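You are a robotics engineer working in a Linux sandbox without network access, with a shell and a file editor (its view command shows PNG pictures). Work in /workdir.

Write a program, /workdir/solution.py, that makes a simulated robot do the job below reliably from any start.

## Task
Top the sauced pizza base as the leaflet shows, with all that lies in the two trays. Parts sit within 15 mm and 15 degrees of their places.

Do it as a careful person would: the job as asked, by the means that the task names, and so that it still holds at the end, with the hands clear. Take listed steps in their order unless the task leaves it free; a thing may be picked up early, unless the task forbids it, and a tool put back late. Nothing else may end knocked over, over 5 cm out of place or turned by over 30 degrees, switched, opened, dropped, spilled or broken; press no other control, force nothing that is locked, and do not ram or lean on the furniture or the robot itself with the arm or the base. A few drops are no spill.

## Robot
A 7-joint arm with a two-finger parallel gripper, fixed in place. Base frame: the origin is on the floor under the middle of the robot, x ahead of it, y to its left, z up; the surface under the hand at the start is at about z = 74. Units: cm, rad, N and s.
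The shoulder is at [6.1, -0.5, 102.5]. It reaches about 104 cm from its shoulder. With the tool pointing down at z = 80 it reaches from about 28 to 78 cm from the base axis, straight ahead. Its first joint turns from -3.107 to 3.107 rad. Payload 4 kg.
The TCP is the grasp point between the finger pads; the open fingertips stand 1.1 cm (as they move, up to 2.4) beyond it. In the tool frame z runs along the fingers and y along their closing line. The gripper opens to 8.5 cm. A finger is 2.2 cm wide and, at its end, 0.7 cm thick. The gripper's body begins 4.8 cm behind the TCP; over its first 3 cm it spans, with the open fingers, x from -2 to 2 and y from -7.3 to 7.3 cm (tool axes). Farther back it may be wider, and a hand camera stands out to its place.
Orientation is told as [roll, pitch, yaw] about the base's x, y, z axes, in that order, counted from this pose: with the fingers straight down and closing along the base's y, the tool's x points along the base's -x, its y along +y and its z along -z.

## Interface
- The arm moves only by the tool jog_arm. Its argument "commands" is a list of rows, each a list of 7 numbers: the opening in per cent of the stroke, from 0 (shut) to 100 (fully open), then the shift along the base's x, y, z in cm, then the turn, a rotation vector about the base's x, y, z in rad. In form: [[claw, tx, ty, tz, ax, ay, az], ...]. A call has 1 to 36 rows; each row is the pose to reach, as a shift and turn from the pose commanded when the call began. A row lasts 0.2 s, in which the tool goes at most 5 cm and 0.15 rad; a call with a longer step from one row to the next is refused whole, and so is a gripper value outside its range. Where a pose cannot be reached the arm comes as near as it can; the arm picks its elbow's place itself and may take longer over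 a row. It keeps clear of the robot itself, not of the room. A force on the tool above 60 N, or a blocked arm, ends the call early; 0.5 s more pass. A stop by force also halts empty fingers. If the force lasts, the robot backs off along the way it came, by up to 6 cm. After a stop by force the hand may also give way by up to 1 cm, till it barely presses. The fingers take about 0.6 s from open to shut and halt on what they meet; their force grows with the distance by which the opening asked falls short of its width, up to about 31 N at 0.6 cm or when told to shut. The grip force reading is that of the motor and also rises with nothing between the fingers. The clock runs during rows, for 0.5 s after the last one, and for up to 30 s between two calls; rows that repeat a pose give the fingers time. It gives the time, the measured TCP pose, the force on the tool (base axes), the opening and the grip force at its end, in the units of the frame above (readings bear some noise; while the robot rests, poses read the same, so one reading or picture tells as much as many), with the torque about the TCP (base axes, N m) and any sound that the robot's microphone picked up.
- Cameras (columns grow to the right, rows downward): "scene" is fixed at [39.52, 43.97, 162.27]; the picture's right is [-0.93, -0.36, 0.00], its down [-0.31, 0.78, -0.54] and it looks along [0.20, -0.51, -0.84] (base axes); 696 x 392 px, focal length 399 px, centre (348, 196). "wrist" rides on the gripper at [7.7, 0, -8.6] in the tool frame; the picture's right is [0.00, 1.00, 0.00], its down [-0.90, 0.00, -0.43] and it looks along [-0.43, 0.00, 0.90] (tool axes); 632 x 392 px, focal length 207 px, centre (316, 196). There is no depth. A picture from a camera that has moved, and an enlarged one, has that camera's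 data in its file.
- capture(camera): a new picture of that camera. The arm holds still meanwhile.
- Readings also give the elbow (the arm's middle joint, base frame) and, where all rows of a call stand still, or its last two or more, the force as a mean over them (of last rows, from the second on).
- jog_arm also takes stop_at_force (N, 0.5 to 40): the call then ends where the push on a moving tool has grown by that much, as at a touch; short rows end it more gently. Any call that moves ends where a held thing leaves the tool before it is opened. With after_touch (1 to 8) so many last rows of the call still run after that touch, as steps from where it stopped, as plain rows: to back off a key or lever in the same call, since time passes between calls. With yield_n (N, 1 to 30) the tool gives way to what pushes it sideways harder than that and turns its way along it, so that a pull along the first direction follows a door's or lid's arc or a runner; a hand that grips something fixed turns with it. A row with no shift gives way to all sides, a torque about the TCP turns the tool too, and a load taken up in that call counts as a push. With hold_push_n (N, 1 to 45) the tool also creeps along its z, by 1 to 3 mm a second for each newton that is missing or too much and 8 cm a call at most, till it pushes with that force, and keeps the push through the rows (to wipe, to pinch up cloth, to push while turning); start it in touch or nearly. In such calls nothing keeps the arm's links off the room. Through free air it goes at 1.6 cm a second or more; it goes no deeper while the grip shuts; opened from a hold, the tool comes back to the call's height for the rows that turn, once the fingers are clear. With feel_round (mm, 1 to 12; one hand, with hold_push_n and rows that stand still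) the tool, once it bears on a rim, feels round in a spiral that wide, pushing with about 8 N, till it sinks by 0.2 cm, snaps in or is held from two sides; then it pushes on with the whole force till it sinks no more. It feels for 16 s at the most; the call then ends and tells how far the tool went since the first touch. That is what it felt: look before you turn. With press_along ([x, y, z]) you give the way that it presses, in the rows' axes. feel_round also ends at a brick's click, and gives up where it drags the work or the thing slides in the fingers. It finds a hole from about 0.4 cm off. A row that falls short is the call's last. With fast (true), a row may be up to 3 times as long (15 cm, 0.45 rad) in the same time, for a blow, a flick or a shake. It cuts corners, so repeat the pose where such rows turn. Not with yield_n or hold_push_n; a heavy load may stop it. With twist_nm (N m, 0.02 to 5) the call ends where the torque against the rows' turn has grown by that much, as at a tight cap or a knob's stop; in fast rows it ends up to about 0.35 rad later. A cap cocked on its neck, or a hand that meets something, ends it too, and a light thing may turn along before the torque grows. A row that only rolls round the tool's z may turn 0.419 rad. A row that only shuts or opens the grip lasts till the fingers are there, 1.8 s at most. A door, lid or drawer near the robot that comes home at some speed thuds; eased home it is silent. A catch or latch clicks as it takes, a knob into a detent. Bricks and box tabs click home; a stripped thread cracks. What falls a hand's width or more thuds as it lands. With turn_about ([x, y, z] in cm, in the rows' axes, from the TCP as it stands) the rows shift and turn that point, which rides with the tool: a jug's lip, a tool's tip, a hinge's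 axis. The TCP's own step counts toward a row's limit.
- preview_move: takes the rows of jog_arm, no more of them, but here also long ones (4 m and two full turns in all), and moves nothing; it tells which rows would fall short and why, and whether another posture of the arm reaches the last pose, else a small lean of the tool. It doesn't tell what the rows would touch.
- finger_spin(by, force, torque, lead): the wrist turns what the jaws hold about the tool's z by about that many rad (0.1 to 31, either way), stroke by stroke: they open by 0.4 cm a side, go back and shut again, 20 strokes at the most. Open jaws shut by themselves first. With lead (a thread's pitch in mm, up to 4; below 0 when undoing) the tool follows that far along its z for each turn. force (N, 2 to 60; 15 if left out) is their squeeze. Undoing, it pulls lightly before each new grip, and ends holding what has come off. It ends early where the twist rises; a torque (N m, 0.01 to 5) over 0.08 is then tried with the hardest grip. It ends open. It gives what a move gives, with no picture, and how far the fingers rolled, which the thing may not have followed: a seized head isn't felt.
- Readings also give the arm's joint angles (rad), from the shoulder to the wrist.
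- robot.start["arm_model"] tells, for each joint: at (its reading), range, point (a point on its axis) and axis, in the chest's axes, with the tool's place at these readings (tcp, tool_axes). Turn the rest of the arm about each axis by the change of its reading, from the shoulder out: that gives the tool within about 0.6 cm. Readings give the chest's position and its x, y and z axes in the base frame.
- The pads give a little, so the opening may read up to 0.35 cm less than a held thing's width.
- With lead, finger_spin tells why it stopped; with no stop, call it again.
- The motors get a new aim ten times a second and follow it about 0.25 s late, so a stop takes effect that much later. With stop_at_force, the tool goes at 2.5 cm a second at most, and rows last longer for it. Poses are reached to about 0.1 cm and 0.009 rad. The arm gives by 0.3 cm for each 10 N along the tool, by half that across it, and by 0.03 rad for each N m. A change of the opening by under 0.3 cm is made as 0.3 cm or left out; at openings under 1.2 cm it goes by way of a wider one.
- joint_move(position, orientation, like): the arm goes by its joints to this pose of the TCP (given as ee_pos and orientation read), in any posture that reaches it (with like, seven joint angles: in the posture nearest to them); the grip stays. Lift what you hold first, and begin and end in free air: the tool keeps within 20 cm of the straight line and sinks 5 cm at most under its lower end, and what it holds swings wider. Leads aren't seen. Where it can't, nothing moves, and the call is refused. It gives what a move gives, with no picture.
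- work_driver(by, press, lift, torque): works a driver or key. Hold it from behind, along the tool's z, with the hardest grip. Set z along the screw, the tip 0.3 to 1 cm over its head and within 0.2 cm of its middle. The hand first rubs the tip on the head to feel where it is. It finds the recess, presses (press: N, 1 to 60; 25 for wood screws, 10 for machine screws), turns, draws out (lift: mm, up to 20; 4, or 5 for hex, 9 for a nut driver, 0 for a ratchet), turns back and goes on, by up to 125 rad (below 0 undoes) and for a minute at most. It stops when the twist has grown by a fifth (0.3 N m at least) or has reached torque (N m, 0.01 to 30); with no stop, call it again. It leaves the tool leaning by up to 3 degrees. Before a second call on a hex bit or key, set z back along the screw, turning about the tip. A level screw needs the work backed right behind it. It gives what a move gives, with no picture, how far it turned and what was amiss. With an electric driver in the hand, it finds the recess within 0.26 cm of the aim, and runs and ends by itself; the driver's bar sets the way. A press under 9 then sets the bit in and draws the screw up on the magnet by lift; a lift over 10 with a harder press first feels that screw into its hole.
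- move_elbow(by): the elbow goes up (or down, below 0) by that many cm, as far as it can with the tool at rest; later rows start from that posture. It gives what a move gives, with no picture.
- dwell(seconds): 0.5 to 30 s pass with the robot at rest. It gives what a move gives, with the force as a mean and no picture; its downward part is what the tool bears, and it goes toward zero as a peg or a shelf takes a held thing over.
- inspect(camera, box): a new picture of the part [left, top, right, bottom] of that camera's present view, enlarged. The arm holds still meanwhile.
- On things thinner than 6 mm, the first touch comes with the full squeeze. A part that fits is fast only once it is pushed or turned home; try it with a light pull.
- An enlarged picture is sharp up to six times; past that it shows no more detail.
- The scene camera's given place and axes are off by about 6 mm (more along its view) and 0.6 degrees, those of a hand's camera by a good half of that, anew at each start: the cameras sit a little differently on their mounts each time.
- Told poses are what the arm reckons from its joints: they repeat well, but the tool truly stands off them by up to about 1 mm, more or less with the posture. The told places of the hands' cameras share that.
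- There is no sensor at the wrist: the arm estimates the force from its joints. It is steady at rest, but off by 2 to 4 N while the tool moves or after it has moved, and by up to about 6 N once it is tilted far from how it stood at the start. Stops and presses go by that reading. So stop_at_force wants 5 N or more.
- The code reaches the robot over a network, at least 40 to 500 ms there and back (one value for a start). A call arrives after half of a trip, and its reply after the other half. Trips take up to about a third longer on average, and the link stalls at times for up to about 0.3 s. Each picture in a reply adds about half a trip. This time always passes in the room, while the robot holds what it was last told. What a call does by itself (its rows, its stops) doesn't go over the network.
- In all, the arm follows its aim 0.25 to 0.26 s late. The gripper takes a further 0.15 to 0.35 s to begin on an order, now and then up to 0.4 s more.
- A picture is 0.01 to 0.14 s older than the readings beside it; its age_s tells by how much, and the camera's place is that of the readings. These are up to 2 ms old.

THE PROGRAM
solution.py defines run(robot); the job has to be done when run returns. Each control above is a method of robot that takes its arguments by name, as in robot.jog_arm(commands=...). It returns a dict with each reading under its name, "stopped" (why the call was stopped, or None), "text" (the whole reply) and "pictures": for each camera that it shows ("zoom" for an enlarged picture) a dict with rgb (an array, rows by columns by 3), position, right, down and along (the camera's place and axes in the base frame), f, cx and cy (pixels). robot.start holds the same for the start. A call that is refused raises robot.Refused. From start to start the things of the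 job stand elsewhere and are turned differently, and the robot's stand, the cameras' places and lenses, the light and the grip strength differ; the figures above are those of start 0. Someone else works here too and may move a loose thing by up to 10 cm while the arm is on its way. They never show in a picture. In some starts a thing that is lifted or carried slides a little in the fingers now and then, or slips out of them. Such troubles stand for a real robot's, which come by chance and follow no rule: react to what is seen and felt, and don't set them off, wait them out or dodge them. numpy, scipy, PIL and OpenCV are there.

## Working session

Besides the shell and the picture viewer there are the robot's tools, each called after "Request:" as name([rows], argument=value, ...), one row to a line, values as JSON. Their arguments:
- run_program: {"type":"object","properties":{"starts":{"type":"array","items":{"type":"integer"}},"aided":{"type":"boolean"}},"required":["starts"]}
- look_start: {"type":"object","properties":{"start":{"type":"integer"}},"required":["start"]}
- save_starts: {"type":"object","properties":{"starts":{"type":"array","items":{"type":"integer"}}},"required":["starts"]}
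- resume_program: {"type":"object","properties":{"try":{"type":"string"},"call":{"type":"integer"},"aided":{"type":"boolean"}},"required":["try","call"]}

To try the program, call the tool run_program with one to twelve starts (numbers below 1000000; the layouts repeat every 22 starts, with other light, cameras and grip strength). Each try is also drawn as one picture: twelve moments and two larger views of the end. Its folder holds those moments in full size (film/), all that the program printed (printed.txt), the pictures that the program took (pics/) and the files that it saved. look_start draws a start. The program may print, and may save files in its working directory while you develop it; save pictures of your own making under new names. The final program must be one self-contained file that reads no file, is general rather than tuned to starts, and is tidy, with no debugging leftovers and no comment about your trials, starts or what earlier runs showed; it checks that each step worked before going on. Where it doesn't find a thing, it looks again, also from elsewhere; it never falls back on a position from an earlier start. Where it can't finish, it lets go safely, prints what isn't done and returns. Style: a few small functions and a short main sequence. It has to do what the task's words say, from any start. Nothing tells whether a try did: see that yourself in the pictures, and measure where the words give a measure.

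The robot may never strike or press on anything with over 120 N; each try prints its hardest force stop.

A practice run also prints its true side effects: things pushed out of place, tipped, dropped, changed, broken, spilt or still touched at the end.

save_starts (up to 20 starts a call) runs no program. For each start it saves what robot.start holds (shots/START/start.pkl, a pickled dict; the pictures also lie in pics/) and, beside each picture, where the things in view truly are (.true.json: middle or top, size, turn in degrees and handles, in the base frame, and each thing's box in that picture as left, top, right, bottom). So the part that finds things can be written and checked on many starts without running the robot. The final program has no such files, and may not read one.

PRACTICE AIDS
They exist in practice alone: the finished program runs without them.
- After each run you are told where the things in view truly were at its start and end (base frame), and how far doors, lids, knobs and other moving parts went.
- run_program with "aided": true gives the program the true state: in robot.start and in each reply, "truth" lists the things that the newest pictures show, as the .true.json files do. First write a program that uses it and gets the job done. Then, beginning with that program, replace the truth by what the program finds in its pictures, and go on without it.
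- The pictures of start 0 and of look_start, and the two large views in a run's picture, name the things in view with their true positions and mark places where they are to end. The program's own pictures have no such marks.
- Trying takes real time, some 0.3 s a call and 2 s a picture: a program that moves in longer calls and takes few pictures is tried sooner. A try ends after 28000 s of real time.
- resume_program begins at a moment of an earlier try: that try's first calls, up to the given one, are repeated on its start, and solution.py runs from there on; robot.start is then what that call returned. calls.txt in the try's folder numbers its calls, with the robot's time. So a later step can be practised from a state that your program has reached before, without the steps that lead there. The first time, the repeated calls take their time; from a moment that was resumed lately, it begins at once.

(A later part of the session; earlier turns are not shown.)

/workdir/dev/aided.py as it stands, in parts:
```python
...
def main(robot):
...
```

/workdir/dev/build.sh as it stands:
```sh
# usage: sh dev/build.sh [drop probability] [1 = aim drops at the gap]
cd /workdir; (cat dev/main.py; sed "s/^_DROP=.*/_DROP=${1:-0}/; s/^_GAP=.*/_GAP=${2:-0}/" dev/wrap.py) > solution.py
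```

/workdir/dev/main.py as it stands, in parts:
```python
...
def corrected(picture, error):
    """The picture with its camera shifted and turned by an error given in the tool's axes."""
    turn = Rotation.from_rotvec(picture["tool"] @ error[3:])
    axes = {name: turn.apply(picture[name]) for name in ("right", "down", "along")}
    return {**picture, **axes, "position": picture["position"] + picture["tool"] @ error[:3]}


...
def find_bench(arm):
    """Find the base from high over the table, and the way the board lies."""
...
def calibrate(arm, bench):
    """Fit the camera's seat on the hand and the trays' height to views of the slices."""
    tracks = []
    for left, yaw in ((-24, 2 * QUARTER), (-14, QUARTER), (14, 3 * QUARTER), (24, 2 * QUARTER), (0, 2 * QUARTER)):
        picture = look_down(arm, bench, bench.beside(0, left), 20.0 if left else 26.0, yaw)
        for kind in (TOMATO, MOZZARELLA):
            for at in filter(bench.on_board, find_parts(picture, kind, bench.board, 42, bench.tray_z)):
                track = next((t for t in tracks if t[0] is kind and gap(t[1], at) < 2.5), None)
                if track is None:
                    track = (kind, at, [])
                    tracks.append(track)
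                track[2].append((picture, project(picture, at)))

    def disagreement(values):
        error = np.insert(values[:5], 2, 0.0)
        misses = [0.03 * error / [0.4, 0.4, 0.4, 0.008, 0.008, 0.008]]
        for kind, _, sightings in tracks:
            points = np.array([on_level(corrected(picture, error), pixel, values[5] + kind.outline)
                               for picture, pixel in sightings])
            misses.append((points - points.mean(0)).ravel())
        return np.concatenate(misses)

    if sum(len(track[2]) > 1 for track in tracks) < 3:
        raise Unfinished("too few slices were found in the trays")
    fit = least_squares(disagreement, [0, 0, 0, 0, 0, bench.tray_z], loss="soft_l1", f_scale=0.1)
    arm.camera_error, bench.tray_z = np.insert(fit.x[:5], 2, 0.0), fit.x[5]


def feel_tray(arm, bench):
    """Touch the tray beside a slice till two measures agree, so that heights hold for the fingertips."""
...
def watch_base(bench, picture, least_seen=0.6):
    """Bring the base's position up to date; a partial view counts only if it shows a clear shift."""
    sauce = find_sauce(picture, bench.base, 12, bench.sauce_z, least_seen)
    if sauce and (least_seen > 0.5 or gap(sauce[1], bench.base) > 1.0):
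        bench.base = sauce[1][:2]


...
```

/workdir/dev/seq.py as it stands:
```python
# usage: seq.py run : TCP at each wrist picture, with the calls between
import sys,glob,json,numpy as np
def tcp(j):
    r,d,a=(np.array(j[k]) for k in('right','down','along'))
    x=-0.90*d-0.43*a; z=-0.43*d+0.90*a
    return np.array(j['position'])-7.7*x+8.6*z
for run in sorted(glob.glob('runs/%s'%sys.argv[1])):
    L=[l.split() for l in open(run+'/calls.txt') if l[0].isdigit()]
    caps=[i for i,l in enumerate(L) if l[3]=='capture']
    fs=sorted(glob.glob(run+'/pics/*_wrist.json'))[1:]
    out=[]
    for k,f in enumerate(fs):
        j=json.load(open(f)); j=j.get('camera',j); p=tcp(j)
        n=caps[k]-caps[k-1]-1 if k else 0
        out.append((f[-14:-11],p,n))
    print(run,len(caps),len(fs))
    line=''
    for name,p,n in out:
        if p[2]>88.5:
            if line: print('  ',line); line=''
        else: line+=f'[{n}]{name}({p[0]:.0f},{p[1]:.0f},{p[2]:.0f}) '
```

```bash
cd /workdir; python dev/seq.py '036_start*' | sed 's/\[1\]//g' | awk '/^runs/{print;next} {n=NF; if(n>=3) print "  ",$3,$4,$5,$6,$7; else print "  SHORT",$0}' | cut -c1-120 | grep -v "^runs/036_start110" | awk '/^runs/{printf "\n%s\n",$1;next}{gsub(/\[[0-9]+\]/,"");gsub(/ +/," ");printf "%s |",$0}'
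```

```text
 027(63,18,80)  | 044(63,18,79) 058(63,-11,82)  | 072(71,18,79) 087(63,-4,82)  | 100(55,18,79) 110(55,18,82)  | 121(54,18,79) 142(56,-4,82)  | 155(63,27,79) 171(70,-4,82)  | 183(55,27,79) 196(63,3,82)  | 209(63,-24,80) 220(63,-24,82)  | 231(63,-24,80) 253(63,3,82)  | 265(55,-24,80) 280(55,-24,82) 285(63,-4,82)  | 296(63,-30,80) 322(56,-4,82)  | 333(55,-31,80) 354(70,-4,82)  | 365(68,-9,81) 384(70,-4,82)  | 395(55,-37,80) 423(63,-11,82)  | 434(71,-24,81) 455(69,2,83)  | 467(71,-31,81) 476(71,-31,83) 480(57,2,83)  | 492(71,-37,81) 523(69,-10,83)  | 539(63,-37,81) 574(58,-10,83)  | 585(71,27,80) 610(63,-4,83)  |
runs/036_start113
 028(58,38,79)  | 044(58,38,79)  | 059(58,38,79) 073(58,38,82) 078(58,9,82)  | 091(66,38,79) 105(58,16,82)  | 118(49,38,79) 128(49,38,82)  | 140(49,38,79) 153(51,16,82)  | 166(58,47,79) 183(65,16,82)  | 196(49,47,79) 209(58,23,82)  | 221(58,-4,80) 243(58,23,82)  | 255(50,-4,80) 286(58,16,82)  | 298(58,-10,80) 319(51,16,82)  | 331(50,-10,80)  | 342(56,-10,80) 363(65,16,82)  | 374(50,-17,80) 391(58,9,82)  | 403(66,-4,81) 432(64,22,83)  | 444(66,-10,81) 471(52,22,83)  | 482(58,-17,81) 503(64,11,83)  | 519(66,-17,81) 545(66,-17,83) 549(52,11,83)  | 560(66,47,80) 585(58,16,83)  |
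runs/036_start116
 028(58,18,79)  | 044(58,18,79)  | 059(58,18,79) 072(57,-12,82)  | 093(57,-12,80) 107(58,-11,82)  | 120(66,18,79) 133(58,-4,82)  | 146(49,18,79) 159(51,-4,82)  | 172(58,27,79)  | 183(54,19,79) 191(54,19,82) 195(65,-4,82)  | 207(49,27,79) 220(58,3,82)  | 233(58,-24,80) 252(58,3,82)  | 264(50,-24,80) 281(58,-4,82)  | 293(58,-30,80) 320(51,-4,82)  | 332(50,-30,80) 353(65,-4,82)  | 365(50,-37,80) 382(58,-11,82)  | 393(66,-24,81) 412(64,2,83)  | 424(66,-31,81) 440(52,2,83)  | 452(66,-37,81) 479(64,-10,83)  | 491(58,-37,81) 511(52,-10,83)  | 523(66,27,80) 548(58,-4,83)  |
runs/036_start119
 028(58,33,79)  | 045(58,33,79) 061(58,5,82)  | 082(58,5,80) 097(58,4,82)  | 110(66,33,80) 120(66,33,82) 124(58,11,82)  | 137(50,33,79) 151(51,11,82)  | 163(58,42,79) 176(65,11,82)  | 189(49,42,79)  | 200(51,37,79) 213(58,18,82)  | 225(58,-9,80) 247(58,18,82)  | 259(50,-9,80) 286(58,11,82)  | 298(58,-15,80) 319(51,11,82)  | 331(50,-15,80) 350(65,11,82)  | 361(50,-22,80) 382(58,4,82)  | 394(66,-9,81) 415(64,17,83)  | 427(66,-15,81) 462(52,17,83)  | 474(66,-22,81) 492(64,6,83)  | 508(58,-22,81) 523(53,5,83)  | 534(66,42,80) 565(58,11,83)  |
runs/036_start122
 028(58,33,79)  | 043(58,33,79)  | 058(58,33,79) 072(58,4,82)  | 086(66,33,79) 100(58,11,82)  | 113(50,33,79) 135(51,11,82)  | 148(58,42,79) 161(65,11,82)  | 174(50,42,79) 191(58,18,82)  | 204(58,-9,80)  | 215(62,-7,80) 241(58,18,82)  | 253(50,-9,80) 272(58,11,82)  | 284(58,-15,80) 313(51,11,82)  | 325(50,-15,80) 346(65,11,82)  | 358(50,-22,80) 379(58,4,82)  | 390(66,-9,81) 409(64,17,83)  | 421(66,-15,81) 435(53,17,83)  | 447(66,-22,81) 482(64,6,83)  | 498(58,-22,81) 517(53,6,83)  | 528(66,42,80) 553(58,11,83)  |
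runs/036_start124
 028(63,33,79)  | 045(64,33,79)  | 061(64,33,79) 080(63,4,82)  | 093(72,33,80)  | 105(55,33,79) 119(63,11,82)  | 132(62,35,79) 145(56,11,82)  | 158(63,42,79) 175(70,11,82)  | 188(55,42,79) 201(63,18,82)  | 213(63,-9,80) 239(63,18,82)  | 251(55,-9,80) 272(63,11,82)  | 284(63,-16,80) 309(56,11,82)  | 321(55,-16,80) 340(71,11,82)  | 352(55,-22,80) 377(63,4,82)  | 389(71,-9,81) 424(69,17,83)  | 436(71,-16,81) 455(58,16,83)  | 466(71,-22,81) 491(69,5,83)  | 503(63,-22,81) 532(58,5,83)  | 543(72,42,80) 564(63,11,83)  |
runs/036_start127
 028(58,28,79)  | 045(58,28,79) 060(57,-1,82)  | 082(57,-1,80) 095(58,-1,82)  | 109(66,28,79) 117(66,28,82) 121(58,6,82)  | 134(49,28,79) 157(51,6,82)  | 169(58,37,79) 182(65,6,82)  | 195(49,37,79) 208(58,13,82)  | 220(58,-14,80) 237(58,13,82)  | 249(50,-14,80) 269(58,6,82)  | 280(58,-20,80) 295(51,6,82)  | 307(50,-20,80) 333(65,6,82)  | 344(50,-27,80) 367(58,-1,82)  | 379(66,-14,81) 400(64,12,83)  | 412(66,-20,81) 445(52,12,83)  | 461(58,-27,81) 484(64,0,83)  | 495(66,-27,81) 521(66,-27,83) 525(52,0,83)  | 537(66,37,80) 557(58,6,83)  |
runs/036_start128
 028(63,23,79)  | 041(65,21,79)  | 056(66,21,79)  | 071(66,21,79) 086(63,-7,82)  | 099(72,23,79) 113(63,1,82)  | 124(67,11,80) 139(67,11,81)  | 150(67,11,80) 163(63,1,82)  | 176(55,23,79) 189(56,1,82)  | 201(63,32,79) 214(70,1,82)  | 226(55,32,79) 239(63,8,82)  | 251(63,-19,80) 281(63,8,82)  | 293(55,-19,80) 314(63,1,82)  | 326(63,-26,80) 355(56,1,82)  | 367(55,-26,80) 392(70,1,82)  | 404(55,-32,80) 423(63,-6,82)  | 434(71,-19,81) 465(69,7,83)  | 477(71,-26,81) 506(58,7,83)  | 522(63,-32,81) 545(69,-5,83)  | 556(71,-32,81) 577(58,-5,83)  | 588(71,32,80) 605(63,1,83)  |
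runs/036_start20
 028(58,33,79)  | 045(60,31,79) 059(58,3,82)  | 073(66,33,79) 088(58,11,82)  | 101(50,33,79) 114(51,11,82)  | 127(58,42,79) 148(65,11,82)  | 160(50,42,79) 173(58,18,82)  | 186(58,-9,80) 214(58,18,82)  | 226(50,-9,80) 246(58,11,82)  | 258(58,-15,80) 271(58,-15,82) 276(51,11,82)  | 287(50,-15,80) 311(65,11,82)  | 323(50,-22,80) 348(58,4,82)  | 360(66,-9,81) 389(64,17,83)  | 401(66,-15,81) 420(53,17,83)  | 431(66,-22,81) 471(64,5,83)  | 486(58,-22,81) 505(53,5,83)  | 517(66,42,80) 542(58,11,83)  |
runs/036_start21
 027(58,28,79)  | 040(66,28,79)  | 056(66,28,79) 071(58,-1,82)  | 085(49,28,79) 095(49,28,82)  | 108(49,28,79) 122(58,6,82)  | 134(55,30,79) 148(51,6,82)  | 161(58,37,79) 173(58,37,82) 177(65,6,82)  | 189(49,37,79) 207(58,13,82)  | 219(58,-14,80) 239(58,13,82)  | 251(50,-14,80) 278(58,6,82)  | 290(58,-21,80) 314(51,6,82)  | 325(50,-21,80) 344(65,6,82)  | 356(50,-27,80) 383(58,-1,82)  | 395(66,-14,81) 420(64,12,83)  | 432(66,-21,81) 453(52,12,83)  | 464(66,-27,81) 496(66,-27,83) 500(64,0,83)  | 516(58,-27,81) 539(52,0,83)  | 551(66,37,80) 571(58,6,83)  |
```

```bash
cd /workdir; cat > dev/grid.py <<'E'
import sys,glob
from PIL import Image,ImageDraw
def nxt(s,n,k=0):
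    fs=sorted(glob.glob(f'runs/036_start{s}/pics/*_wrist.png'))
    i=[int(f[-13:-10]) for f in fs].index(n); return fs[i+k]
items=[tuple(map(int,a.split(':'))) for a in sys.argv[2:]]
W,H=400,300; C=4; o=Image.new('RGB',(W*C,H*((len(items)+C-1)//C)))
for i,it in enumerate(items):
    f=nxt(*it); im=Image.open(f).convert('RGB').crop((116,0,516,300)); ImageDraw.Draw(im).text((4,4),f'{it[0]}:{f[-13:-10]}',fill='yellow'); o.paste(im,(i%C*W,i//C*H))
o.save(sys.argv[1])
E
python dev/grid.py dev/g1.png 110:110 110:220 110:354 110:354:1  113:128 21:95 128:113 128:113:1  128:139 116:72 116:72:1 119:61  119:61:1 127:60 127:60:1 113:78
```

```text
(no output)
```

View /workdir/dev/g1.png

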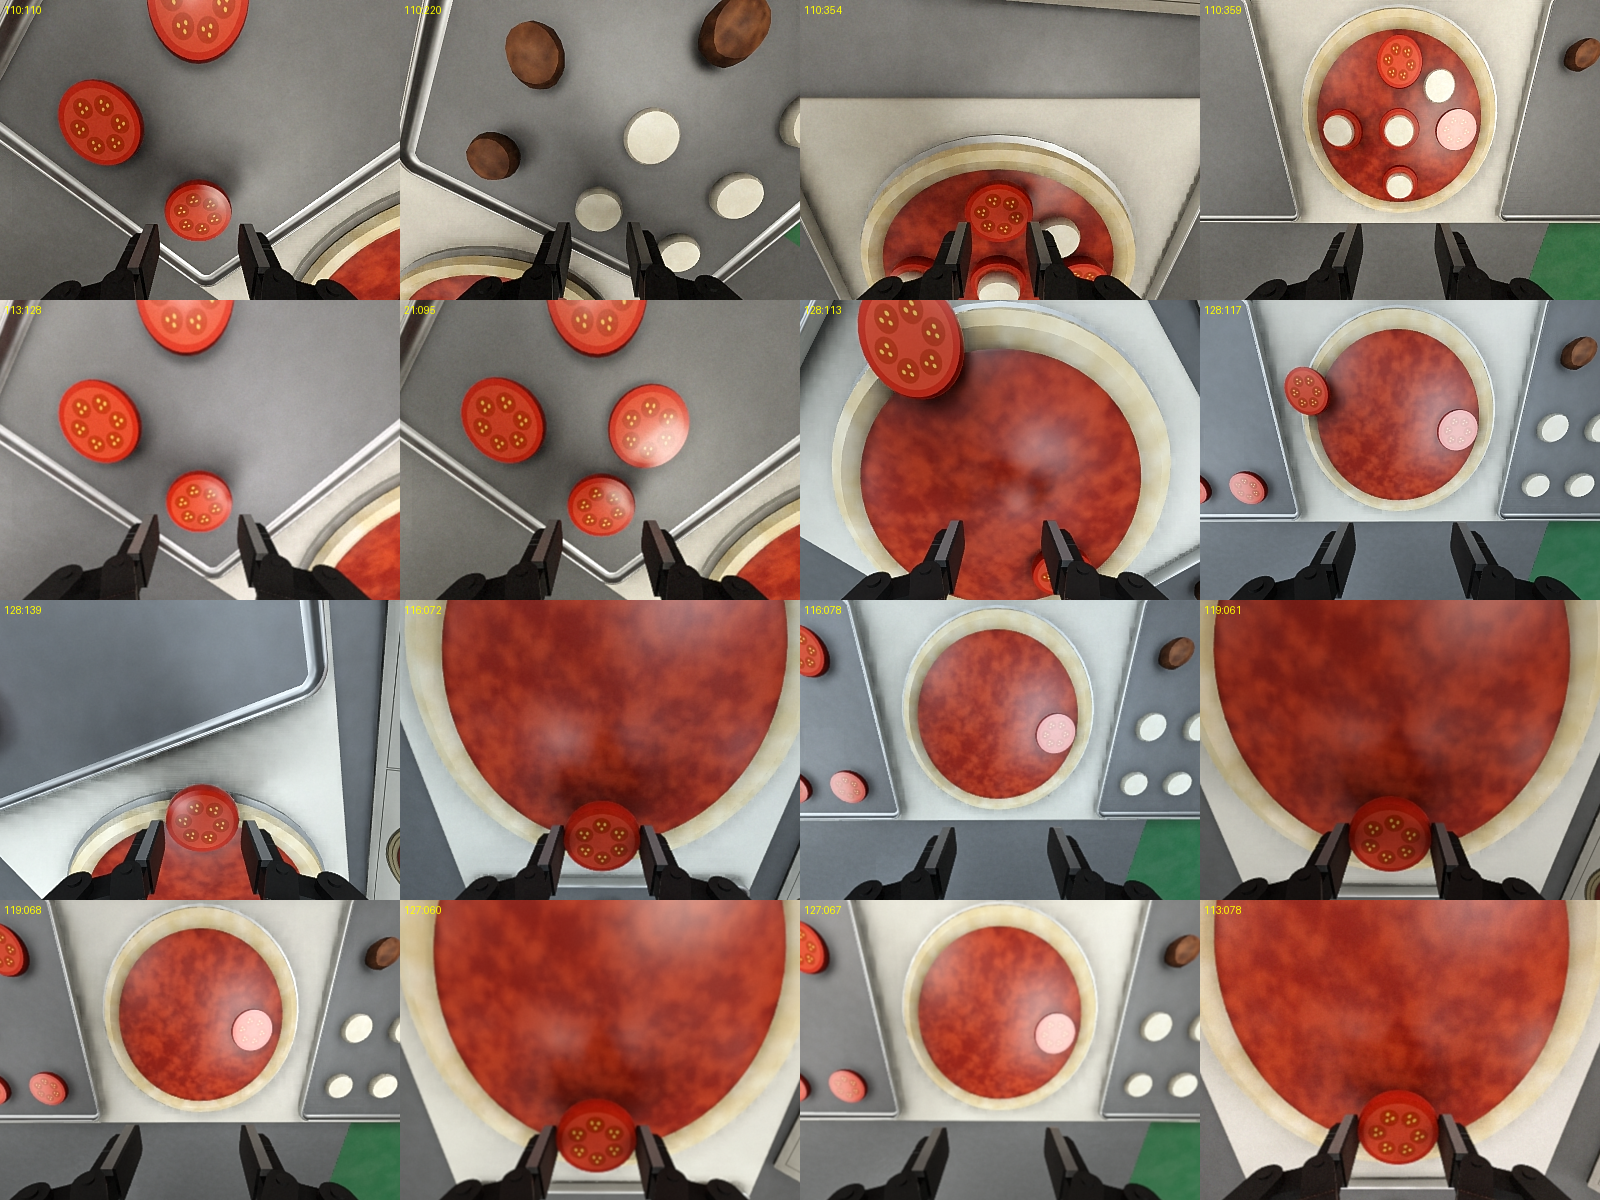

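```bash
cd /workdir; cat > dev/basechk.py <<'E'
# replay find_bench + calibrate on a run's stored pictures and compare base estimates with the truth
import sys,glob,json,numpy as np
from PIL import Image
sys.path.insert(0,'dev'); import main as M
TRUE={20:(58,11),21:(58,6),110:(63,-4),113:(58,16),116:(58,-4),119:(58,11),122:(58,11),124:(63,11),127:(58,6),128:(63,1)}
def load(f):
    j=json.load(open(f)); p={k:np.array(v) if isinstance(v,list) else v for k,v in j.items()}
    p['rgb']=np.array(Image.open(f[:-5]+'.png').convert('RGB'))
    x=-0.9025*p['down']-0.4307*p['along']; z=-0.4307*p['down']+0.9025*p['along']
    p['tool']=np.stack([x,p['right'],z],1); return p
for s,t in TRUE.items():
    P=[load(f) for f in sorted(glob.glob(f'runs/036_start{s}/pics/*_wrist.json'))[1:7]]
    class A:
        position=np.array([0,0,120.]); camera_error=np.zeros(6); k=0
        def move_z(s,z):pass
        def raise_elbow(s,p):pass
        def look(s): return M.corrected(P[s.k],s.camera_error)
    a=A()
    def ld(arm,*x): arm.k+=1; return arm.look()
    M.look_down=ld
    b=M.find_bench(a); first=b.base-t
    M.calibrate(a,b); M.watch_base(b,a.look())
    print(s,'first',first.round(2),'after calibration',(b.base-t).round(2))
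E
python dev/basechk.py
```

```text
20 first [ 0.04 -0.42] after calibration [0.16 0.09]
21 first [-0.03 -0.24] after calibration [-0.02  0.  ]
110 first [0.11 0.  ] after calibration [ 0.13 -0.06]
113 first [0.27 0.59] after calibration [-0.03  0.22]
116 first [-0.75 -0.36] after calibration [0.09 0.07]
119 first [-0.15  0.75] after calibration [0.13 0.05]
122 first [-0.01 -0.19] after calibration [0.09 0.12]
124 first [ 0.05 -0.16] after calibration [ 0.19 -0.11]
127 first [-0.72  0.13] after calibration [0.09 0.06]
128 first [-0.23 -0.41] after calibration [0.22 0.06]
```

```bash
cd /workdir; python - <<'E'
p='dev/main.py'; s=open(p).read()
s=s.replace('''    """Fit the camera's seat on the hand and the trays' height to views of the slices."""''','''    """Fit the camera's seat on the hand and the trays' height to views of the slices; then see the base anew."""''')
s=s.replace('''    arm.camera_error, bench.tray_z = np.insert(fit.x[:5], 2, 0.0), fit.x[5]
''','''    arm.camera_error, bench.tray_z = np.insert(fit.x[:5], 2, 0.0), fit.x[5]
    watch_base(bench, arm.look())
    bench.board = bench.base
''')
open(p,'w').write(s)
E
diff dev/main_v6.py dev/main.py; awk 'length>120' dev/main.py | wc -l; cp dev/main.py solution.py; cp dev/main.py dev/main_v7.py
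```

```text
397c397
<     """Fit the camera's seat on the hand and the trays' height to views of the slices."""
---
>     """Fit the camera's seat on the hand and the trays' height to views of the slices; then see the base anew."""
421a422,423
>     watch_base(bench, arm.look())
>     bench.board = bench.base
0
```

Request:
run_program(starts=[221,222,224,225,227,228,230,231,233,235])

```text
start 221: the program ran to its end; ended at 770 s after 507 calls; force stops 0; side effects: none; picture: runs/037_start221/film.png
truly, at the start (base frame, cm): thick tomato slice middle [49.6, 33.2, 76.3], turned -90.0 degrees; thick tomato slice middle [49.6, 41.8, 76.3], turned -67.0 degrees; thick tomato slice middle [58.0, 33.2, 76.3], turned -44.0 degrees; thick tomato slice middle [58.0, 41.8, 76.3], turned -21.0 degrees; thick tomato slice middle [66.4, 33.2, 76.3], turned 2.0 degrees; mozzarella slice middle [50.0, -9.1, 76.4], turned -90.0 degrees; mozzarella slice middle [50.0, -15.5, 76.4], turned -90.0 degrees; mozzarella slice middle [50.0, -21.9, 76.4], turned -90.0 degrees; mozzarella slice middle [58.0, -9.1, 76.4], turned -90.0 degrees; mozzarella slice middle [58.0, -15.5, 76.4], turned -90.0 degrees; sausage ball middle [58.0, -21.9, 77.1], turned -90.0 degrees; sausage ball middle [66.0, -9.1, 77.1], turned -20.0 degrees; sausage ball middle [66.0, -15.5, 77.1], turned 50.0 degrees; sausage ball middle [66.0, -21.9, 77.1], turned 120.0 degrees; olive half middle [66.4, 41.8, 76.4], turned -90.0 degrees; sauced pizza base middle [58.0, 11.0, 76.5], turned -90.0 degrees
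truly, at the end (base frame, cm): thick tomato slice middle [50.9, 11.0, 77.0], turned -133.0 degrees; thick tomato slice middle [58.0, 18.1, 77.0], turned -46.0 degrees; thick tomato slice middle [58.0, 3.8, 77.0], turned 9.0 degrees; thick tomato slice middle [65.3, 11.0, 77.0], turned -100.0 degrees; thick tomato slice middle [58.0, 11.1, 77.0], turned 8.0 degrees; mozzarella slice middle [58.2, 11.1, 78.1], turned 6.0 degrees; mozzarella slice middle [65.4, 11.0, 78.1], turned -41.0 degrees; mozzarella slice middle [58.1, 3.7, 78.1], turned -152.0 degrees; mozzarella slice middle [58.1, 18.2, 78.1], turned -120.0 degrees; mozzarella slice middle [50.9, 11.0, 78.1], turned -63.0 degrees; sausage ball middle [52.5, 5.3, 77.8], turned -94.0 degrees; sausage ball middle [63.8, 16.7, 77.8], turned -98.0 degrees; sausage ball middle [52.4, 16.7, 77.8], turned 109.0 degrees; sausage ball middle [63.9, 5.5, 77.8], turned -151.0 degrees; olive half middle [58.1, 11.0, 79.3], turned -158.0 degrees; sauced pizza base middle [58.0, 11.0, 76.5], turned -90.0 degrees
The pizza is topped.

start 222: the program ran to its end; ended at 752 s after 510 calls; force stops 0; side effects: none; picture: runs/037_start222/film.png
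truly, at the start (base frame, cm): thick tomato slice middle [49.6, 18.2, 76.3], turned -90.0 degrees; thick tomato slice middle [49.6, 26.8, 76.3], turned -67.0 degrees; thick tomato slice middle [58.0, 18.2, 76.3], turned -44.0 degrees; thick tomato slice middle [58.0, 26.8, 76.3], turned -21.0 degrees; thick tomato slice middle [66.4, 18.2, 76.3], turned 2.0 degrees; mozzarella slice middle [50.0, -24.1, 76.4], turned -90.0 degrees; mozzarella slice middle [50.0, -30.5, 76.4], turned -90.0 degrees; mozzarella slice middle [50.0, -36.9, 76.4], turned -90.0 degrees; mozzarella slice middle [58.0, -24.1, 76.4], turned -90.0 degrees; mozzarella slice middle [58.0, -30.5, 76.4], turned -90.0 degrees; sausage ball middle [58.0, -36.9, 77.1], turned -90.0 degrees; sausage ball middle [66.0, -24.1, 77.1], turned -20.0 degrees; sausage ball middle [66.0, -30.5, 77.1], turned 50.0 degrees; sausage ball middle [66.0, -36.9, 77.1], turned 120.0 degrees; olive half middle [66.4, 26.8, 76.4], turned -90.0 degrees; sauced pizza base middle [58.0, -4.0, 76.5], turned -90.0 degrees
truly, at the end (base frame, cm): thick tomato slice middle [51.0, -4.0, 77.0], turned -133.0 degrees; thick tomato slice middle [58.1, 3.1, 77.0], turned -33.0 degrees; thick tomato slice middle [58.2, -11.2, 77.0], turned -13.0 degrees; thick tomato slice middle [65.4, -3.9, 77.0], turned -88.0 degrees; thick tomato slice middle [58.1, -4.0, 77.0], turned 10.0 degrees; mozzarella slice middle [58.2, -4.0, 78.1], turned 8.0 degrees; mozzarella slice middle [65.3, -4.0, 78.1], turned -56.0 degrees; mozzarella slice middle [58.2, -11.3, 78.1], turned -140.0 degrees; mozzarella slice middle [58.1, 3.1, 78.1], turned -125.0 degrees; mozzarella slice middle [51.1, -4.0, 78.1], turned -50.0 degrees; sausage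 ball middle [63.8, -9.5, 77.8], turned -8.0 degrees; sausage ball middle [63.9, 1.6, 77.8], turned -32.0 degrees; sausage ball middle [52.5, 1.7, 77.8], turned 123.0 degrees; sausage ball middle [52.7, -9.8, 77.8], turned 120.0 degrees; olive half middle [58.3, -4.0, 79.3], turned -127.0 degrees; sauced pizza base middle [58.0, -4.0, 76.5], turned -90.0 degrees
The pizza is topped.

start 224: the program ran to its end; ended at 864 s after 487 calls; force stops 0; side effects: none; picture: runs/037_start224/film.png
truly, at the start (base frame, cm): thick tomato slice middle [54.6, 18.2, 76.3], turned -90.0 degrees; thick tomato slice middle [54.6, 26.8, 76.3], turned -67.0 degrees; thick tomato slice middle [63.0, 18.2, 76.3], turned -44.0 degrees; thick tomato slice middle [63.0, 26.8, 76.3], turned -21.0 degrees; thick tomato slice middle [71.4, 18.2, 76.3], turned 2.0 degrees; mozzarella slice middle [55.0, -24.1, 76.4], turned -90.0 degrees; mozzarella slice middle [55.0, -30.5, 76.4], turned -90.0 degrees; mozzarella slice middle [55.0, -36.9, 76.4], turned -90.0 degrees; mozzarella slice middle [63.0, -24.1, 76.4], turned -90.0 degrees; mozzarella slice middle [63.0, -30.5, 76.4], turned -90.0 degrees; sausage ball middle [63.0, -36.9, 77.1], turned -90.0 degrees; sausage ball middle [71.0, -24.1, 77.1], turned -20.0 degrees; sausage ball middle [71.0, -30.5, 77.1], turned 50.0 degrees; sausage ball middle [71.0, -36.9, 77.1], turned 120.0 degrees; olive half middle [71.4, 26.8, 76.4], turned -90.0 degrees; topping tray middle [63.0, -30.5, 76.0], turned -90.0 degrees
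truly, at the end (base frame, cm): thick tomato slice middle [55.9, -4.0, 77.0], turned -135.0 degrees; thick tomato slice middle [63.2, 3.2, 77.0], turned -31.0 degrees; thick tomato slice middle [63.0, -11.1, 77.0], turned -7.0 degrees; thick tomato slice middle [70.4, -4.1, 77.0], turned -97.0 degrees; thick tomato slice middle [63.1, -4.0, 77.0], turned 6.0 degrees; mozzarella slice middle [63.1, -4.0, 78.1], turned 5.0 degrees; mozzarella slice middle [70.4, -4.1, 78.1], turned -59.0 degrees; mozzarella slice middle [63.1, -11.3, 78.1], turned -144.0 degrees; mozzarella slice middle [63.2, 3.1, 78.1], turned -128.0 degrees; mozzarella slice middle [55.9, -4.1, 78.1], turned -67.0 degrees; sausage ball middle [57.4, -9.7, 77.8], turned -102.0 degrees; sausage ball middle [68.9, 1.4, 77.8], turned -110.0 degrees; sausage ball middle [57.5, 1.7, 77.8], turned 95.0 degrees; sausage ball middle [68.8, -9.7, 77.8], turned -153.0 degrees; olive half middle [63.1, -4.1, 79.3], turned -149.0 degrees; sauced pizza base middle [63.0, -4.0, 76.5], turned -90.0 degrees
The pizza is topped.

start 225: the program ran to its end; ended at 799 s after 536 calls; force stops 0; side effects: none; picture: runs/037_start225/film.png
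truly, at the start (base frame, cm): thick tomato slice middle [49.6, 33.2, 76.3], turned -90.0 degrees; thick tomato slice middle [49.6, 41.8, 76.3], turned -67.0 degrees; thick tomato slice middle [58.0, 33.2, 76.3], turned -44.0 degrees; thick tomato slice middle [58.0, 41.8, 76.3], turned -21.0 degrees; thick tomato slice middle [66.4, 33.2, 76.3], turned 2.0 degrees; mozzarella slice middle [50.0, -9.1, 76.4], turned -90.0 degrees; mozzarella slice middle [50.0, -15.5, 76.4], turned -90.0 degrees; mozzarella slice middle [50.0, -21.9, 76.4], turned -90.0 degrees; mozzarella slice middle [58.0, -9.1, 76.4], turned -90.0 degrees; mozzarella slice middle [58.0, -15.5, 76.4], turned -90.0 degrees; sausage ball middle [58.0, -21.9, 77.1], turned -90.0 degrees; sausage ball middle [66.0, -9.1, 77.1], turned -20.0 degrees; sausage ball middle [66.0, -15.5, 77.1], turned 50.0 degrees; sausage ball middle [66.0, -21.9, 77.1], turned 120.0 degrees; olive half middle [66.4, 41.8, 76.4], turned -90.0 degrees; sauced pizza base middle [58.0, 11.0, 76.5], turned -90.0 degrees
truly, at the end (base frame, cm): thick tomato slice middle [50.9, 11.2, 77.0], turned -128.0 degrees; thick tomato slice middle [58.2, 18.4, 77.0], turned -7.0 degrees; thick tomato slice middle [58.1, 4.0, 77.0], turned 3.0 degrees; thick tomato slice middle [65.2, 11.1, 77.0], turned -99.0 degrees; thick tomato slice middle [58.1, 11.2, 77.0], turned 13.0 degrees; mozzarella slice middle [58.3, 11.3, 78.1], turned -36.0 degrees; mozzarella slice middle [65.5, 11.2, 78.1], turned -72.0 degrees; mozzarella slice middle [58.1, 3.8, 78.1], turned -145.0 degrees; mozzarella slice middle [58.1, 18.3, 78.1], turned -51.0 degrees; mozzarella slice middle [51.0, 11.2, 78.1], turned -76.0 degrees; sausage ball middle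 [52.6, 5.5, 77.8], turned -113.0 degrees; sausage ball middle [63.8, 16.9, 77.8], turned -101.0 degrees; sausage ball middle [52.5, 16.7, 77.8], turned 73.0 degrees; sausage ball middle [63.8, 5.6, 77.8], turned 171.0 degrees; olive half middle [58.1, 11.2, 79.3], turned -151.0 degrees; sauced pizza base middle [58.0, 11.0, 76.5], turned -90.0 degrees
The pizza is topped.

start 227: the program ran to its end; ended at 762 s after 512 calls; force stops 0; side effects: none; picture: runs/037_start227/film.png
truly, at the start (base frame, cm): thick tomato slice middle [49.6, 23.2, 76.3], turned -90.0 degrees; thick tomato slice middle [49.6, 31.8, 76.3], turned -67.0 degrees; thick tomato slice middle [58.0, 23.2, 76.3], turned -44.0 degrees; thick tomato slice middle [58.0, 31.8, 76.3], turned -21.0 degrees; thick tomato slice middle [66.4, 23.2, 76.3], turned 2.0 degrees; mozzarella slice middle [50.0, -19.1, 76.4], turned -90.0 degrees; mozzarella slice middle [50.0, -25.5, 76.4], turned -90.0 degrees; mozzarella slice middle [50.0, -31.9, 76.4], turned -90.0 degrees; mozzarella slice middle [58.0, -19.1, 76.4], turned -90.0 degrees; mozzarella slice middle [58.0, -25.5, 76.4], turned -90.0 degrees; sausage ball middle [58.0, -31.9, 77.1], turned -90.0 degrees; sausage ball middle [66.0, -19.1, 77.1], turned -20.0 degrees; sausage ball middle [66.0, -25.5, 77.1], turned 50.0 degrees; sausage ball middle [66.0, -31.9, 77.1], turned 120.0 degrees; olive half middle [66.4, 31.8, 76.4], turned -90.0 degrees; topping tray middle [58.0, -25.5, 76.0], turned -90.0 degrees
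truly, at the end (base frame, cm): thick tomato slice middle [51.0, 1.0, 77.0], turned -134.0 degrees; thick tomato slice middle [58.3, 8.3, 77.0], turned -44.0 degrees; thick tomato slice middle [58.1, -6.1, 77.0], turned -66.0 degrees; thick tomato slice middle [65.4, 1.0, 77.0], turned -118.0 degrees; thick tomato slice middle [58.1, 1.0, 77.0], turned 20.0 degrees; mozzarella slice middle [58.2, 0.9, 78.1], turned 8.0 degrees; mozzarella slice middle [65.3, 1.0, 78.1], turned -61.0 degrees; mozzarella slice middle [58.2, -6.0, 78.1], turned -144.0 degrees; mozzarella slice middle [58.3, 8.3, 78.1], turned -120.0 degrees; mozzarella slice middle [51.0, 1.1, 78.1], turned -64.0 degrees; sausage ball middle [52.6, -4.6, 77.8], turned -103.0 degrees; sausage ball middle [63.8, 6.7, 77.8], turned -37.0 degrees; sausage ball middle [52.5, 6.6, 77.8], turned 118.0 degrees; sausage ball middle [63.8, -4.6, 77.8], turned -162.0 degrees; olive half middle [58.2, 1.0, 79.3], turned -157.0 degrees; sauced pizza base middle [58.0, 1.0, 76.5], turned -90.0 degrees
The pizza is topped.

start 228: the program ran to its end; ended at 822 s after 491 calls; force stops 0; side effects: none; picture: runs/037_start228/film.png
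truly, at the start (base frame, cm): thick tomato slice middle [49.6, 23.2, 76.3], turned -90.0 degrees; thick tomato slice middle [49.6, 31.8, 76.3], turned -67.0 degrees; thick tomato slice middle [58.0, 23.2, 76.3], turned -44.0 degrees; thick tomato slice middle [58.0, 31.8, 76.3], turned -21.0 degrees; thick tomato slice middle [66.4, 23.2, 76.3], turned 2.0 degrees; mozzarella slice middle [50.0, -19.1, 76.4], turned -90.0 degrees; mozzarella slice middle [50.0, -25.5, 76.4], turned -90.0 degrees; mozzarella slice middle [50.0, -31.9, 76.4], turned -90.0 degrees; mozzarella slice middle [58.0, -19.1, 76.4], turned -90.0 degrees; mozzarella slice middle [58.0, -25.5, 76.4], turned -90.0 degrees; sausage ball middle [58.0, -31.9, 77.1], turned -90.0 degrees; sausage ball middle [66.0, -19.1, 77.1], turned -20.0 degrees; sausage ball middle [66.0, -25.5, 77.1], turned 50.0 degrees; sausage ball middle [66.0, -31.9, 77.1], turned 120.0 degrees; olive half middle [66.4, 31.8, 76.4], turned -90.0 degrees; topping tray middle [58.0, 27.5, 76.0], turned -90.0 degrees
truly, at the end (base frame, cm): thick tomato slice middle [58.2, 0.9, 77.0], turned -89.0 degrees; thick tomato slice middle [58.3, 8.1, 77.0], turned -44.0 degrees; thick tomato slice middle [51.0, 1.0, 77.0], turned -112.0 degrees; thick tomato slice middle [65.3, 0.9, 77.0], turned -103.0 degrees; thick tomato slice middle [58.1, -6.2, 77.0], turned 55.0 degrees; mozzarella slice middle [58.2, 0.9, 78.1], turned -2.0 degrees; mozzarella slice middle [65.3, 0.9, 78.1], turned -61.0 degrees; mozzarella slice middle [58.2, -6.1, 78.1], turned -145.0 degrees; mozzarella slice middle [58.2, 8.3, 78.1], turned -126.0 degrees; mozzarella slice middle [50.9, 1.0, 78.1], turned -64.0 degrees; sausage ball middle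 [52.5, -4.6, 77.8], turned -103.0 degrees; sausage ball middle [63.8, 6.6, 77.8], turned -118.0 degrees; sausage ball middle [52.6, 6.6, 77.8], turned 82.0 degrees; sausage ball middle [63.8, -4.8, 77.8], turned -167.0 degrees; olive half middle [58.2, 0.9, 79.3], turned -149.0 degrees; sauced pizza base middle [58.0, 1.0, 76.5], turned -90.0 degrees
The pizza is topped.

start 230: the program ran to its end; ended at 863 s after 510 calls; force stops 0; side effects: none; picture: runs/037_start230/film.png
truly, at the start (base frame, cm): thick tomato slice middle [54.6, 23.2, 76.3], turned -90.0 degrees; thick tomato slice middle [54.6, 31.8, 76.3], turned -67.0 degrees; thick tomato slice middle [63.0, 23.2, 76.3], turned -44.0 degrees; thick tomato slice middle [63.0, 31.8, 76.3], turned -21.0 degrees; thick tomato slice middle [71.4, 23.2, 76.3], turned 2.0 degrees; mozzarella slice middle [55.0, -19.1, 76.4], turned -90.0 degrees; mozzarella slice middle [55.0, -25.5, 76.4], turned -90.0 degrees; mozzarella slice middle [55.0, -31.9, 76.4], turned -90.0 degrees; mozzarella slice middle [63.0, -19.1, 76.4], turned -90.0 degrees; mozzarella slice middle [63.0, -25.5, 76.4], turned -90.0 degrees; sausage ball middle [63.0, -31.9, 77.1], turned -90.0 degrees; sausage ball middle [71.0, -19.1, 77.1], turned -20.0 degrees; sausage ball middle [71.0, -25.5, 77.1], turned 50.0 degrees; sausage ball middle [71.0, -31.9, 77.1], turned 120.0 degrees; olive half middle [71.4, 31.8, 76.4], turned -90.0 degrees; topping tray middle [63.0, -25.5, 76.0], turned -90.0 degrees
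truly, at the end (base frame, cm): thick tomato slice middle [55.9, 1.1, 77.0], turned -135.0 degrees; thick tomato slice middle [63.1, 8.3, 77.0], turned -41.0 degrees; thick tomato slice middle [63.2, -6.1, 77.0], turned -7.0 degrees; thick tomato slice middle [70.2, 1.2, 77.0], turned -65.0 degrees; thick tomato slice middle [63.1, 1.1, 77.0], turned -23.0 degrees; mozzarella slice middle [63.3, 1.3, 78.1], turned 30.0 degrees; mozzarella slice middle [70.4, 1.2, 78.1], turned -62.0 degrees; mozzarella slice middle [63.3, -6.2, 78.1], turned -142.0 degrees; mozzarella slice middle [63.2, 8.3, 78.1], turned -127.0 degrees; mozzarella slice middle [56.0, 1.1, 78.1], turned -65.0 degrees; sausage ball middle [57.7, -4.7, 77.8], turned -104.0 degrees; sausage ball middle [68.7, 6.9, 77.8], turned -119.0 degrees; sausage ball middle [57.4, 6.7, 77.8], turned 116.0 degrees; sausage ball middle [68.9, -4.4, 77.8], turned -151.0 degrees; olive half middle [63.2, 1.1, 79.3], turned -147.0 degrees; sauced pizza base middle [63.0, 1.0, 76.5], turned -90.0 degrees
The pizza is topped.

start 231: the program ran to its end; ended at 876 s after 493 calls; force stops 0; side effects: none; picture: runs/037_start231/film.png
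truly, at the start (base frame, cm): thick tomato slice middle [49.6, 28.2, 76.3], turned -90.0 degrees; thick tomato slice middle [49.6, 36.8, 76.3], turned -67.0 degrees; thick tomato slice middle [58.0, 28.2, 76.3], turned -44.0 degrees; thick tomato slice middle [58.0, 36.8, 76.3], turned -21.0 degrees; thick tomato slice middle [66.4, 28.2, 76.3], turned 2.0 degrees; mozzarella slice middle [50.0, -14.1, 76.4], turned -90.0 degrees; mozzarella slice middle [50.0, -20.5, 76.4], turned -90.0 degrees; mozzarella slice middle [50.0, -26.9, 76.4], turned -90.0 degrees; mozzarella slice middle [58.0, -14.1, 76.4], turned -90.0 degrees; mozzarella slice middle [58.0, -20.5, 76.4], turned -90.0 degrees; sausage ball middle [58.0, -26.9, 77.1], turned -90.0 degrees; sausage ball middle [66.0, -14.1, 77.1], turned -20.0 degrees; sausage ball middle [66.0, -20.5, 77.1], turned 50.0 degrees; sausage ball middle [66.0, -26.9, 77.1], turned 120.0 degrees; olive half middle [66.4, 36.8, 76.4], turned -90.0 degrees; topping tray middle [58.0, -20.5, 76.0], turned -90.0 degrees
truly, at the end (base frame, cm): thick tomato slice middle [50.9, 6.0, 77.0], turned -133.0 degrees; thick tomato slice middle [58.1, 13.2, 77.0], turned -47.0 degrees; thick tomato slice middle [58.1, -1.2, 77.0], turned 2.0 degrees; thick tomato slice middle [65.2, 6.1, 77.0], turned -87.0 degrees; thick tomato slice middle [58.0, 6.0, 77.0], turned 7.0 degrees; mozzarella slice middle [58.1, 6.1, 78.1], turned -2.0 degrees; mozzarella slice middle [65.3, 6.1, 78.1], turned -65.0 degrees; mozzarella slice middle [58.3, -1.2, 78.1], turned -138.0 degrees; mozzarella slice middle [58.1, 13.2, 78.1], turned -125.0 degrees; mozzarella slice middle [50.7, 6.0, 78.1], turned -68.0 degrees; sausage ball middle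 [63.8, 0.4, 77.8], turned -17.0 degrees; sausage ball middle [63.7, 11.8, 77.8], turned -101.0 degrees; sausage ball middle [52.4, 11.6, 77.8], turned 114.0 degrees; sausage ball middle [52.5, 0.4, 77.8], turned 110.0 degrees; olive half middle [58.2, 6.0, 79.3], turned -152.0 degrees; sauced pizza base middle [58.0, 6.0, 76.5], turned -90.0 degrees
The pizza is topped.

start 233: the program ran to its end; ended at 826 s after 554 calls; force stops 0; side effects: none; picture: runs/037_start233/film.png
truly, at the start (base frame, cm): thick tomato slice middle [49.6, 33.2, 76.3], turned -90.0 degrees; thick tomato slice middle [49.6, 41.8, 76.3], turned -67.0 degrees; thick tomato slice middle [58.0, 33.2, 76.3], turned -44.0 degrees; thick tomato slice middle [58.0, 41.8, 76.3], turned -21.0 degrees; thick tomato slice middle [66.4, 33.2, 76.3], turned 2.0 degrees; mozzarella slice middle [50.0, -9.1, 76.4], turned -90.0 degrees; mozzarella slice middle [50.0, -15.5, 76.4], turned -90.0 degrees; mozzarella slice middle [50.0, -21.9, 76.4], turned -90.0 degrees; mozzarella slice middle [58.0, -9.1, 76.4], turned -90.0 degrees; mozzarella slice middle [58.0, -15.5, 76.4], turned -90.0 degrees; sausage ball middle [58.0, -21.9, 77.1], turned -90.0 degrees; sausage ball middle [66.0, -9.1, 77.1], turned -20.0 degrees; sausage ball middle [66.0, -15.5, 77.1], turned 50.0 degrees; sausage ball middle [66.0, -21.9, 77.1], turned 120.0 degrees; olive half middle [66.4, 41.8, 76.4], turned -90.0 degrees; sauced pizza base middle [58.0, 11.0, 76.5], turned -90.0 degrees
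truly, at the end (base frame, cm): thick tomato slice middle [50.8, 11.1, 77.0], turned -158.0 degrees; thick tomato slice middle [58.1, 18.3, 77.0], turned -31.0 degrees; thick tomato slice middle [58.0, 3.9, 77.0], turned 3.0 degrees; thick tomato slice middle [65.2, 11.1, 77.0], turned -100.0 degrees; thick tomato slice middle [58.1, 11.1, 77.0], turned 8.0 degrees; mozzarella slice middle [58.2, 11.2, 78.1], turned 31.0 degrees; mozzarella slice middle [65.5, 11.2, 78.1], turned -71.0 degrees; mozzarella slice middle [58.1, 3.7, 78.1], turned -139.0 degrees; mozzarella slice middle [58.1, 18.3, 78.1], turned -61.0 degrees; mozzarella slice middle [50.9, 11.2, 78.1], turned -69.0 degrees; sausage ball middle [52.7, 5.5, 77.8], turned -112.0 degrees; sausage ball middle [63.7, 16.9, 77.8], turned -117.0 degrees; sausage ball middle [52.6, 16.9, 77.8], turned 90.0 degrees; sausage ball middle [63.9, 5.5, 77.8], turned -152.0 degrees; olive half middle [58.0, 11.2, 79.3], turned -157.0 degrees; sauced pizza base middle [58.0, 11.0, 76.5], turned -90.0 degrees
The pizza is topped.

start 235: the program ran to its end; ended at 826 s after 493 calls; force stops 0; side effects: none; picture: runs/037_start235/film.png
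truly, at the start (base frame, cm): thick tomato slice middle [49.6, 33.2, 76.3], turned -90.0 degrees; thick tomato slice middle [49.6, 41.8, 76.3], turned -67.0 degrees; thick tomato slice middle [58.0, 33.2, 76.3], turned -44.0 degrees; thick tomato slice middle [58.0, 41.8, 76.3], turned -21.0 degrees; thick tomato slice middle [66.4, 33.2, 76.3], turned 2.0 degrees; mozzarella slice middle [50.0, -9.1, 76.4], turned -90.0 degrees; mozzarella slice middle [50.0, -15.5, 76.4], turned -90.0 degrees; mozzarella slice middle [50.0, -21.9, 76.4], turned -90.0 degrees; mozzarella slice middle [58.0, -9.1, 76.4], turned -90.0 degrees; mozzarella slice middle [58.0, -15.5, 76.4], turned -90.0 degrees; sausage ball middle [58.0, -21.9, 77.1], turned -90.0 degrees; sausage ball middle [66.0, -9.1, 77.1], turned -20.0 degrees; sausage ball middle [66.0, -15.5, 77.1], turned 50.0 degrees; sausage ball middle [66.0, -21.9, 77.1], turned 120.0 degrees; olive half middle [66.4, 41.8, 76.4], turned -90.0 degrees; topping tray middle [58.0, 37.5, 76.0], turned -90.0 degrees
truly, at the end (base frame, cm): thick tomato slice middle [51.0, 11.0, 77.0], turned -134.0 degrees; thick tomato slice middle [58.2, 18.2, 77.0], turned -42.0 degrees; thick tomato slice middle [58.1, 3.7, 77.0], turned -23.0 degrees; thick tomato slice middle [65.4, 10.9, 77.0], turned -105.0 degrees; thick tomato slice middle [58.1, 10.9, 77.0], turned 8.0 degrees; mozzarella slice middle [58.1, 11.0, 78.1], turned -109.0 degrees; mozzarella slice middle [65.3, 11.0, 78.1], turned -71.0 degrees; mozzarella slice middle [58.1, 3.8, 78.1], turned -138.0 degrees; mozzarella slice middle [58.3, 18.1, 78.1], turned -65.0 degrees; mozzarella slice middle [51.1, 11.1, 78.1], turned -74.0 degrees; sausage ball middle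 [63.8, 5.4, 77.8], turned -23.0 degrees; sausage ball middle [63.8, 16.7, 77.8], turned -99.0 degrees; sausage ball middle [52.5, 16.7, 77.8], turned 67.0 degrees; sausage ball middle [52.5, 5.4, 77.8], turned 81.0 degrees; olive half middle [58.1, 11.0, 79.3], turned -124.0 degrees; sauced pizza base middle [58.0, 11.0, 76.5], turned -90.0 degrees
The pizza is topped.
```

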